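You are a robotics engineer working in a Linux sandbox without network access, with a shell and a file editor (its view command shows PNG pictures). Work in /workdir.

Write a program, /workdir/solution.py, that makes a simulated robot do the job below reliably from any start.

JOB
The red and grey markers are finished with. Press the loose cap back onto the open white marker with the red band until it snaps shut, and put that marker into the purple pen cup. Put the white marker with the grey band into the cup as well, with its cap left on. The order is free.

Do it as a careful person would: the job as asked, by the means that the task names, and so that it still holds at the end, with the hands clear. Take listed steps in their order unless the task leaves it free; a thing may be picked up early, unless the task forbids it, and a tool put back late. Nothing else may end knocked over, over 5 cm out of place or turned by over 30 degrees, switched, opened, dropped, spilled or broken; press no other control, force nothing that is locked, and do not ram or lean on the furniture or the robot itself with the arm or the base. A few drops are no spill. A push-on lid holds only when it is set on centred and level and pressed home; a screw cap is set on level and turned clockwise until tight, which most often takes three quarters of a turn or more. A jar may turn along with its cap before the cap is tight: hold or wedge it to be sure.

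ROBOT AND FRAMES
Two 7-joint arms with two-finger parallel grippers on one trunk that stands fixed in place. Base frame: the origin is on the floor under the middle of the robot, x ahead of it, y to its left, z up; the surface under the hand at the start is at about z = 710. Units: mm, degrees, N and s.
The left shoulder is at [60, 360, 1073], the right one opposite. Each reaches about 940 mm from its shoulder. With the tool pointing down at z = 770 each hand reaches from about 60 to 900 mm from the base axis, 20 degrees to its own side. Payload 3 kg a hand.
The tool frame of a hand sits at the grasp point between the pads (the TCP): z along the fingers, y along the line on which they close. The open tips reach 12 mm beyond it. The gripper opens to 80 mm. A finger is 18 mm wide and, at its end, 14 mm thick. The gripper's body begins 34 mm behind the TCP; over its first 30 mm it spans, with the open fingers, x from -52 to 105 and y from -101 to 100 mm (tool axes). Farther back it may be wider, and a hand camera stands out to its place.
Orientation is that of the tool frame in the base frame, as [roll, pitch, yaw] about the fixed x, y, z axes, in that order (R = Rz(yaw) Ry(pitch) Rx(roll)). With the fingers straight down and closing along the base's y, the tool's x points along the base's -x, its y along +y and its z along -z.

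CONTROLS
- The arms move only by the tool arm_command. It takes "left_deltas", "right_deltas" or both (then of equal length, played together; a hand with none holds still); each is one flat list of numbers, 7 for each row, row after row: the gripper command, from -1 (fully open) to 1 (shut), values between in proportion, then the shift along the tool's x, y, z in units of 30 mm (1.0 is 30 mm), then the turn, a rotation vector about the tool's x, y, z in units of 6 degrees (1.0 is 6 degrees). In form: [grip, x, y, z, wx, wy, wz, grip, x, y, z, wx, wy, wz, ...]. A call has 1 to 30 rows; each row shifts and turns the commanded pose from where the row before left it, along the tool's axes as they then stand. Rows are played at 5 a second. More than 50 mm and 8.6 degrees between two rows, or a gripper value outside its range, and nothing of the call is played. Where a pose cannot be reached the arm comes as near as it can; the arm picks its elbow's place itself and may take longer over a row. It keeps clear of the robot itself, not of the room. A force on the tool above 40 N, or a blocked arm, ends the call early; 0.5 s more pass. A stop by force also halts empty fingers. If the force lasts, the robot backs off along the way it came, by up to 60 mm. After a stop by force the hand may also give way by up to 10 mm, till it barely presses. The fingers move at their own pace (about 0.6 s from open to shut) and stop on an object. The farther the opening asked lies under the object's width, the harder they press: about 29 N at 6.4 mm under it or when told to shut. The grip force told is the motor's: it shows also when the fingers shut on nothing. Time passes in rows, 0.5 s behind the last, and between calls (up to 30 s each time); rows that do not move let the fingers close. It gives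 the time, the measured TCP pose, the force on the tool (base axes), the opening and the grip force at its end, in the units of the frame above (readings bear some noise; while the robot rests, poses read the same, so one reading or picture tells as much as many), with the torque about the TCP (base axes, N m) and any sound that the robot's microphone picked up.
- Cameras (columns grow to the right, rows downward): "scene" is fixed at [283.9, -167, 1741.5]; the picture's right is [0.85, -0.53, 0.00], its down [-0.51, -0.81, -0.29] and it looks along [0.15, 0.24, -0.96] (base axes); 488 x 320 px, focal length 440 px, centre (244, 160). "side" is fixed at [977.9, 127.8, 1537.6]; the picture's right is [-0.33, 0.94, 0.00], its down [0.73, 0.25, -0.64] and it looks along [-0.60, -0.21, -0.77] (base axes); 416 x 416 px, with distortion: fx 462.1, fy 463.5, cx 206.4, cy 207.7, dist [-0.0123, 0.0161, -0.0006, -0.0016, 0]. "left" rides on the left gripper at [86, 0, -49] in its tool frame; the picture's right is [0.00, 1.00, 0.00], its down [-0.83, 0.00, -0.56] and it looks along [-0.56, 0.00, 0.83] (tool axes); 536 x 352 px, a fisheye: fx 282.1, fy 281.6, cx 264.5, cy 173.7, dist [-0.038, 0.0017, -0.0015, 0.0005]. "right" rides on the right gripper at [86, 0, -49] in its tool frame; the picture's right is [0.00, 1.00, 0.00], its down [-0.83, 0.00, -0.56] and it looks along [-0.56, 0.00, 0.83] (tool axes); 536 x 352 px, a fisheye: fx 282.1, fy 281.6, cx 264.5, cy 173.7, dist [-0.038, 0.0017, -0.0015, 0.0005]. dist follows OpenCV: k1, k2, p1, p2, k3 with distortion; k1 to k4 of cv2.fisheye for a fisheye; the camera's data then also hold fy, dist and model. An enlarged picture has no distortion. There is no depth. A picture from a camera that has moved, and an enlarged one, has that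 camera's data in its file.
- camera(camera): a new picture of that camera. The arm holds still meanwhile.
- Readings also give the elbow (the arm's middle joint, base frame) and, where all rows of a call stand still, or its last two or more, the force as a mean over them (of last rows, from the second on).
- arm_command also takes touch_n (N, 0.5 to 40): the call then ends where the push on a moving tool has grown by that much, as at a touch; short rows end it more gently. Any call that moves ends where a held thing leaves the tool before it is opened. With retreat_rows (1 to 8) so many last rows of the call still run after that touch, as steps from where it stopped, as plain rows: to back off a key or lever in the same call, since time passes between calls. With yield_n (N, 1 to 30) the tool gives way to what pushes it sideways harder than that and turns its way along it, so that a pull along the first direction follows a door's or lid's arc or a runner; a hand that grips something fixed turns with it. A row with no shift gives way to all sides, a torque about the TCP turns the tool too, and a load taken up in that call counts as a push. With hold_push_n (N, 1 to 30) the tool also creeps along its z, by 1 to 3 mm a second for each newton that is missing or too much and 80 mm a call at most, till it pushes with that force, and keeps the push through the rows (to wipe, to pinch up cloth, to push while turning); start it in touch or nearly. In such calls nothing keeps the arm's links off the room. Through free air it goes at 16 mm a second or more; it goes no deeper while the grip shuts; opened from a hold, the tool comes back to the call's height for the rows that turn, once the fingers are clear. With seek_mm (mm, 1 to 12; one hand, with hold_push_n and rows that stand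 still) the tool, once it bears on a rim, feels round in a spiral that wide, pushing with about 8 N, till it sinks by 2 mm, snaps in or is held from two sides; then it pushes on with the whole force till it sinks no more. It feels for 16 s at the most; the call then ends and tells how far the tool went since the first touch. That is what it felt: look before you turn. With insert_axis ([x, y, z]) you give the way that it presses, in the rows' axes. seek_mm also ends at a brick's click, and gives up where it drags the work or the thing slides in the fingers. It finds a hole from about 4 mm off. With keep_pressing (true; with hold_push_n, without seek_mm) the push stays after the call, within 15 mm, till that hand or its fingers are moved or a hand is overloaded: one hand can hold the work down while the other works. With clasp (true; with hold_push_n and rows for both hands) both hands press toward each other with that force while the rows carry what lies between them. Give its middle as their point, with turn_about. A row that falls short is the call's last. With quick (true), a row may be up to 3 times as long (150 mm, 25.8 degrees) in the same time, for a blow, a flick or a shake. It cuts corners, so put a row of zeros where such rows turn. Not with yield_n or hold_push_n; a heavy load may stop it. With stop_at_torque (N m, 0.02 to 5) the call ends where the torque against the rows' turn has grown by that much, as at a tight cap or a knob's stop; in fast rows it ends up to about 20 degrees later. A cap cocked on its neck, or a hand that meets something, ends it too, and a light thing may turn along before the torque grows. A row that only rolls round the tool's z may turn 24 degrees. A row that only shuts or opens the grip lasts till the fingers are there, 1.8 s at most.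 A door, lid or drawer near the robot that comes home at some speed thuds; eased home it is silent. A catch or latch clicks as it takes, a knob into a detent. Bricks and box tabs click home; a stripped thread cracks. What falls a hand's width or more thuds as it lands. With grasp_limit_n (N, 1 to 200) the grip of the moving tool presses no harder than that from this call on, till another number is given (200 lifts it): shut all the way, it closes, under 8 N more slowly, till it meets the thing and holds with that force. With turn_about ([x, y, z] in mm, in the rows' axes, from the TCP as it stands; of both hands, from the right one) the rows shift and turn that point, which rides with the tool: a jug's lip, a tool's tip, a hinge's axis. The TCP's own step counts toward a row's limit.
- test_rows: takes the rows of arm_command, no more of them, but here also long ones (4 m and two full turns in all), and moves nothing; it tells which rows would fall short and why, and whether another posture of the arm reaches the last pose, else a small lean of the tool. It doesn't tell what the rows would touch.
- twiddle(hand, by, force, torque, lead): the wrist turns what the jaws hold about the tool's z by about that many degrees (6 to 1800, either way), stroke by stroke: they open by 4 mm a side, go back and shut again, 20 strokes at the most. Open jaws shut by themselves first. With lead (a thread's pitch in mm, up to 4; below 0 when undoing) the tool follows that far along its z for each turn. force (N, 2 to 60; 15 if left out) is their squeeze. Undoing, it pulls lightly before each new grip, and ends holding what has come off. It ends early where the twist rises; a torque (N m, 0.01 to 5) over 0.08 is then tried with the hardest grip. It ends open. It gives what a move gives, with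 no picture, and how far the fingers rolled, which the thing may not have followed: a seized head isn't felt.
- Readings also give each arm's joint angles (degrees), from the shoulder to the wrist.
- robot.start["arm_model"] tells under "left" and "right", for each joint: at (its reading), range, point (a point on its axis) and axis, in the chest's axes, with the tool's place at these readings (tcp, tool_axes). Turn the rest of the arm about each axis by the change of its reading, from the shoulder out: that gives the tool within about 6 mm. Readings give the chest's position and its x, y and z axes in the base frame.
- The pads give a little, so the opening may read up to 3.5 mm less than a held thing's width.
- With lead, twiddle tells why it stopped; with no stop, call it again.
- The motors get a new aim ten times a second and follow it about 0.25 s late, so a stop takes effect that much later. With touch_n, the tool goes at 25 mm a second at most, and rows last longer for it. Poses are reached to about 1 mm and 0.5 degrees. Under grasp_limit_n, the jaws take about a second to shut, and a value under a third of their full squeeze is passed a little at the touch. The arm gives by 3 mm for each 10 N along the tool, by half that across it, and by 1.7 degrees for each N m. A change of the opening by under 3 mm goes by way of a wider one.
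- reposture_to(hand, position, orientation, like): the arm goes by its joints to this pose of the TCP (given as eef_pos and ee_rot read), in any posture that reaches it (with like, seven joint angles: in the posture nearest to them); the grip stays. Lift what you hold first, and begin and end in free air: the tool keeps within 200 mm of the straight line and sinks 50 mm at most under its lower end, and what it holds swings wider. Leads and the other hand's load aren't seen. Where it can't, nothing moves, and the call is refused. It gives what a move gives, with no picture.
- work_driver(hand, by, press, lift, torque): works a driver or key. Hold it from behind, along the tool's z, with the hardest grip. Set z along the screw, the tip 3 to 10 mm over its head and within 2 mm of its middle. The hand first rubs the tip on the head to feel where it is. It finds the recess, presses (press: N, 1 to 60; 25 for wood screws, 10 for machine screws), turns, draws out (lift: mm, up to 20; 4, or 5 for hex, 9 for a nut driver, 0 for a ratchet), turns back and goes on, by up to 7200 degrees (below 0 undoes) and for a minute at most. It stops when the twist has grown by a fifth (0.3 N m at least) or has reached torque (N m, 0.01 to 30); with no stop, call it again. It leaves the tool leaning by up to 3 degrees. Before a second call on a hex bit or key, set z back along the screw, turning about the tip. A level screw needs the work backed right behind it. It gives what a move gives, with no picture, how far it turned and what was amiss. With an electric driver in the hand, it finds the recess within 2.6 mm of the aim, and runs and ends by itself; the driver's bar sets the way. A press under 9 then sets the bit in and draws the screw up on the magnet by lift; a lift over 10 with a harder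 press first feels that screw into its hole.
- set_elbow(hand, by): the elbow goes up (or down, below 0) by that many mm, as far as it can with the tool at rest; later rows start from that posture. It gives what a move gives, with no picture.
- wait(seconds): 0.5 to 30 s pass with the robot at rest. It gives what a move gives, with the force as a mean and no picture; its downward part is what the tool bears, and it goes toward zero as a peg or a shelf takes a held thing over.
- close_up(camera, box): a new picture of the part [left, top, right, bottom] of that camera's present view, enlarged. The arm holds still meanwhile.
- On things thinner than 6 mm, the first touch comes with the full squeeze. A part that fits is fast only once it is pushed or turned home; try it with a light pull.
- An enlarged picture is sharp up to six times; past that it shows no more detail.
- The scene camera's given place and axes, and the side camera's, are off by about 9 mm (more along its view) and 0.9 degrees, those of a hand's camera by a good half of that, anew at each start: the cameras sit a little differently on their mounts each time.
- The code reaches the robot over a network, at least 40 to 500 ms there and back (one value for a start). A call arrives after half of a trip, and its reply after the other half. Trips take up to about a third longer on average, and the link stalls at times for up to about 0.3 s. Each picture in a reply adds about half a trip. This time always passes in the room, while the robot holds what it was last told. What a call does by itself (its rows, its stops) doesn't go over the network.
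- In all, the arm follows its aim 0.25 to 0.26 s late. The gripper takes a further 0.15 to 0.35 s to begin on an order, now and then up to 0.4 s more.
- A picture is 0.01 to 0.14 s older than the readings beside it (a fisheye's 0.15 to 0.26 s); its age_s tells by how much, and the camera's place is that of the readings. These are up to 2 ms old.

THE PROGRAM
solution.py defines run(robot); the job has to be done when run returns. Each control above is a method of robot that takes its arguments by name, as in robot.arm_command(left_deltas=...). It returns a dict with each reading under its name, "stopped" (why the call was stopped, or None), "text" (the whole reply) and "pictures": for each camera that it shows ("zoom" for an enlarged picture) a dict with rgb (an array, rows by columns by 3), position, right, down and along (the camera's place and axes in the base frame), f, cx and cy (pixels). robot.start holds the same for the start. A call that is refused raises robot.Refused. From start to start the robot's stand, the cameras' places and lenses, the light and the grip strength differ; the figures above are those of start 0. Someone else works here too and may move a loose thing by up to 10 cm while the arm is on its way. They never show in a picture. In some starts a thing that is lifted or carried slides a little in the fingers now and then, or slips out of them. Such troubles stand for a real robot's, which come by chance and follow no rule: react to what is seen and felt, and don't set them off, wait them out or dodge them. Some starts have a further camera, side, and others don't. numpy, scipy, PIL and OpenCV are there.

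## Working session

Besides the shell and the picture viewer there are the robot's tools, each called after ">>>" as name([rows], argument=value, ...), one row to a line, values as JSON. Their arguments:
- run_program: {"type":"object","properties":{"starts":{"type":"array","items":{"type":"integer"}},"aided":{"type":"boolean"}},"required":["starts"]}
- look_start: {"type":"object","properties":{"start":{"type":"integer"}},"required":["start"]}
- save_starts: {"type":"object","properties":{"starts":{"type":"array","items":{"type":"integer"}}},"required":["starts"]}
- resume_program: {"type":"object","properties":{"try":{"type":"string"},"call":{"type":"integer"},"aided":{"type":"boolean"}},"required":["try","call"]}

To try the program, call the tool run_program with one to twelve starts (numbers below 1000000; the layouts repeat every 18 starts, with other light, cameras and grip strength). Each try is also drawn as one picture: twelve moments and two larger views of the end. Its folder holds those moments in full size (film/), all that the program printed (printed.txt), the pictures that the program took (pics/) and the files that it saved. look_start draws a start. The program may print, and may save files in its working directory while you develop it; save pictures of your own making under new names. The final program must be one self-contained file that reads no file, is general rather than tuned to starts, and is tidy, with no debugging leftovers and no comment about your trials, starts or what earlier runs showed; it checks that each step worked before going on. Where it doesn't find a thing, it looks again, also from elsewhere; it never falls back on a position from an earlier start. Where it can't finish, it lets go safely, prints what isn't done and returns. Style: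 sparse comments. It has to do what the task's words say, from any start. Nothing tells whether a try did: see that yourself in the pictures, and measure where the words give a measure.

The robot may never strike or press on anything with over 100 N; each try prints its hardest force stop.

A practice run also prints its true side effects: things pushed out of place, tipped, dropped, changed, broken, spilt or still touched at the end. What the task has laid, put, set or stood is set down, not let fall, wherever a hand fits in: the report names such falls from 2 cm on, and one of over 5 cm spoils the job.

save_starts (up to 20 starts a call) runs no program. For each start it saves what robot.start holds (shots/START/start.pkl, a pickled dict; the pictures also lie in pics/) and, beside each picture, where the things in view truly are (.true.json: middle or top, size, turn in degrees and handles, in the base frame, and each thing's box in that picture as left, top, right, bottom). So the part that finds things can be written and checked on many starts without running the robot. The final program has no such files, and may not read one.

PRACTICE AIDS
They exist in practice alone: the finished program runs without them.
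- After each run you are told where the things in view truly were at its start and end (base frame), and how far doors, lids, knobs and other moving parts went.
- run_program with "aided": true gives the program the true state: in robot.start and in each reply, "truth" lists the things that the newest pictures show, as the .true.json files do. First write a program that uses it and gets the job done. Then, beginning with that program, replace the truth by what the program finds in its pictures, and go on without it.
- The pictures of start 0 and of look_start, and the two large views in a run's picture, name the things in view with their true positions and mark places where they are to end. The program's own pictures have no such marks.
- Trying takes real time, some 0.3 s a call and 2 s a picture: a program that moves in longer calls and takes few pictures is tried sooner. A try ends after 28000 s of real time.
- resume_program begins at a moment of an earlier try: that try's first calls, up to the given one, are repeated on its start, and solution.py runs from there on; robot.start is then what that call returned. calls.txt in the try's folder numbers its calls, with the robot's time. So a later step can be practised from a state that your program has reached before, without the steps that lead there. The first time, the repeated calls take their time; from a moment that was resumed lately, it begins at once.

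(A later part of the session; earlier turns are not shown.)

View /workdir/v/a.png

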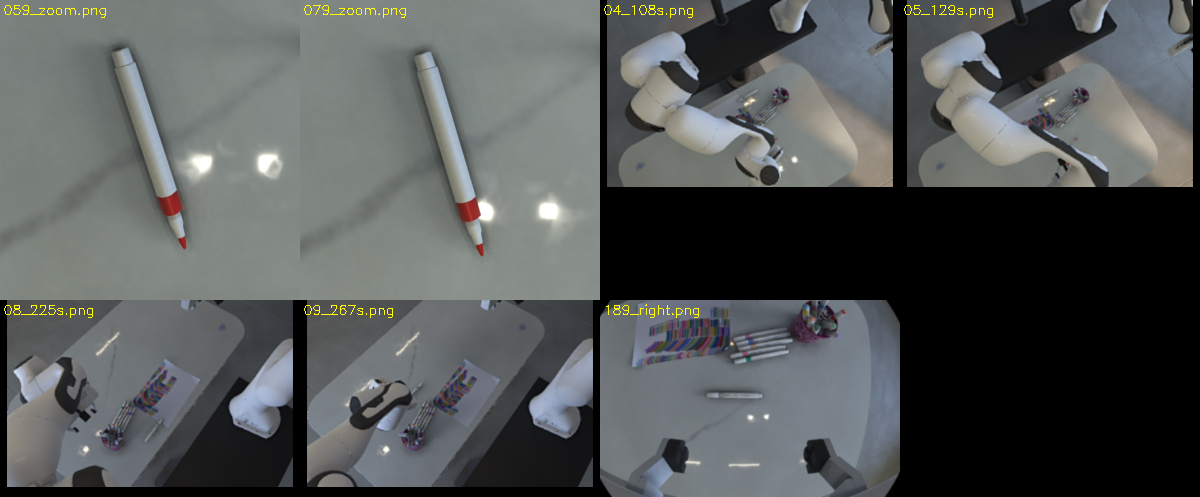

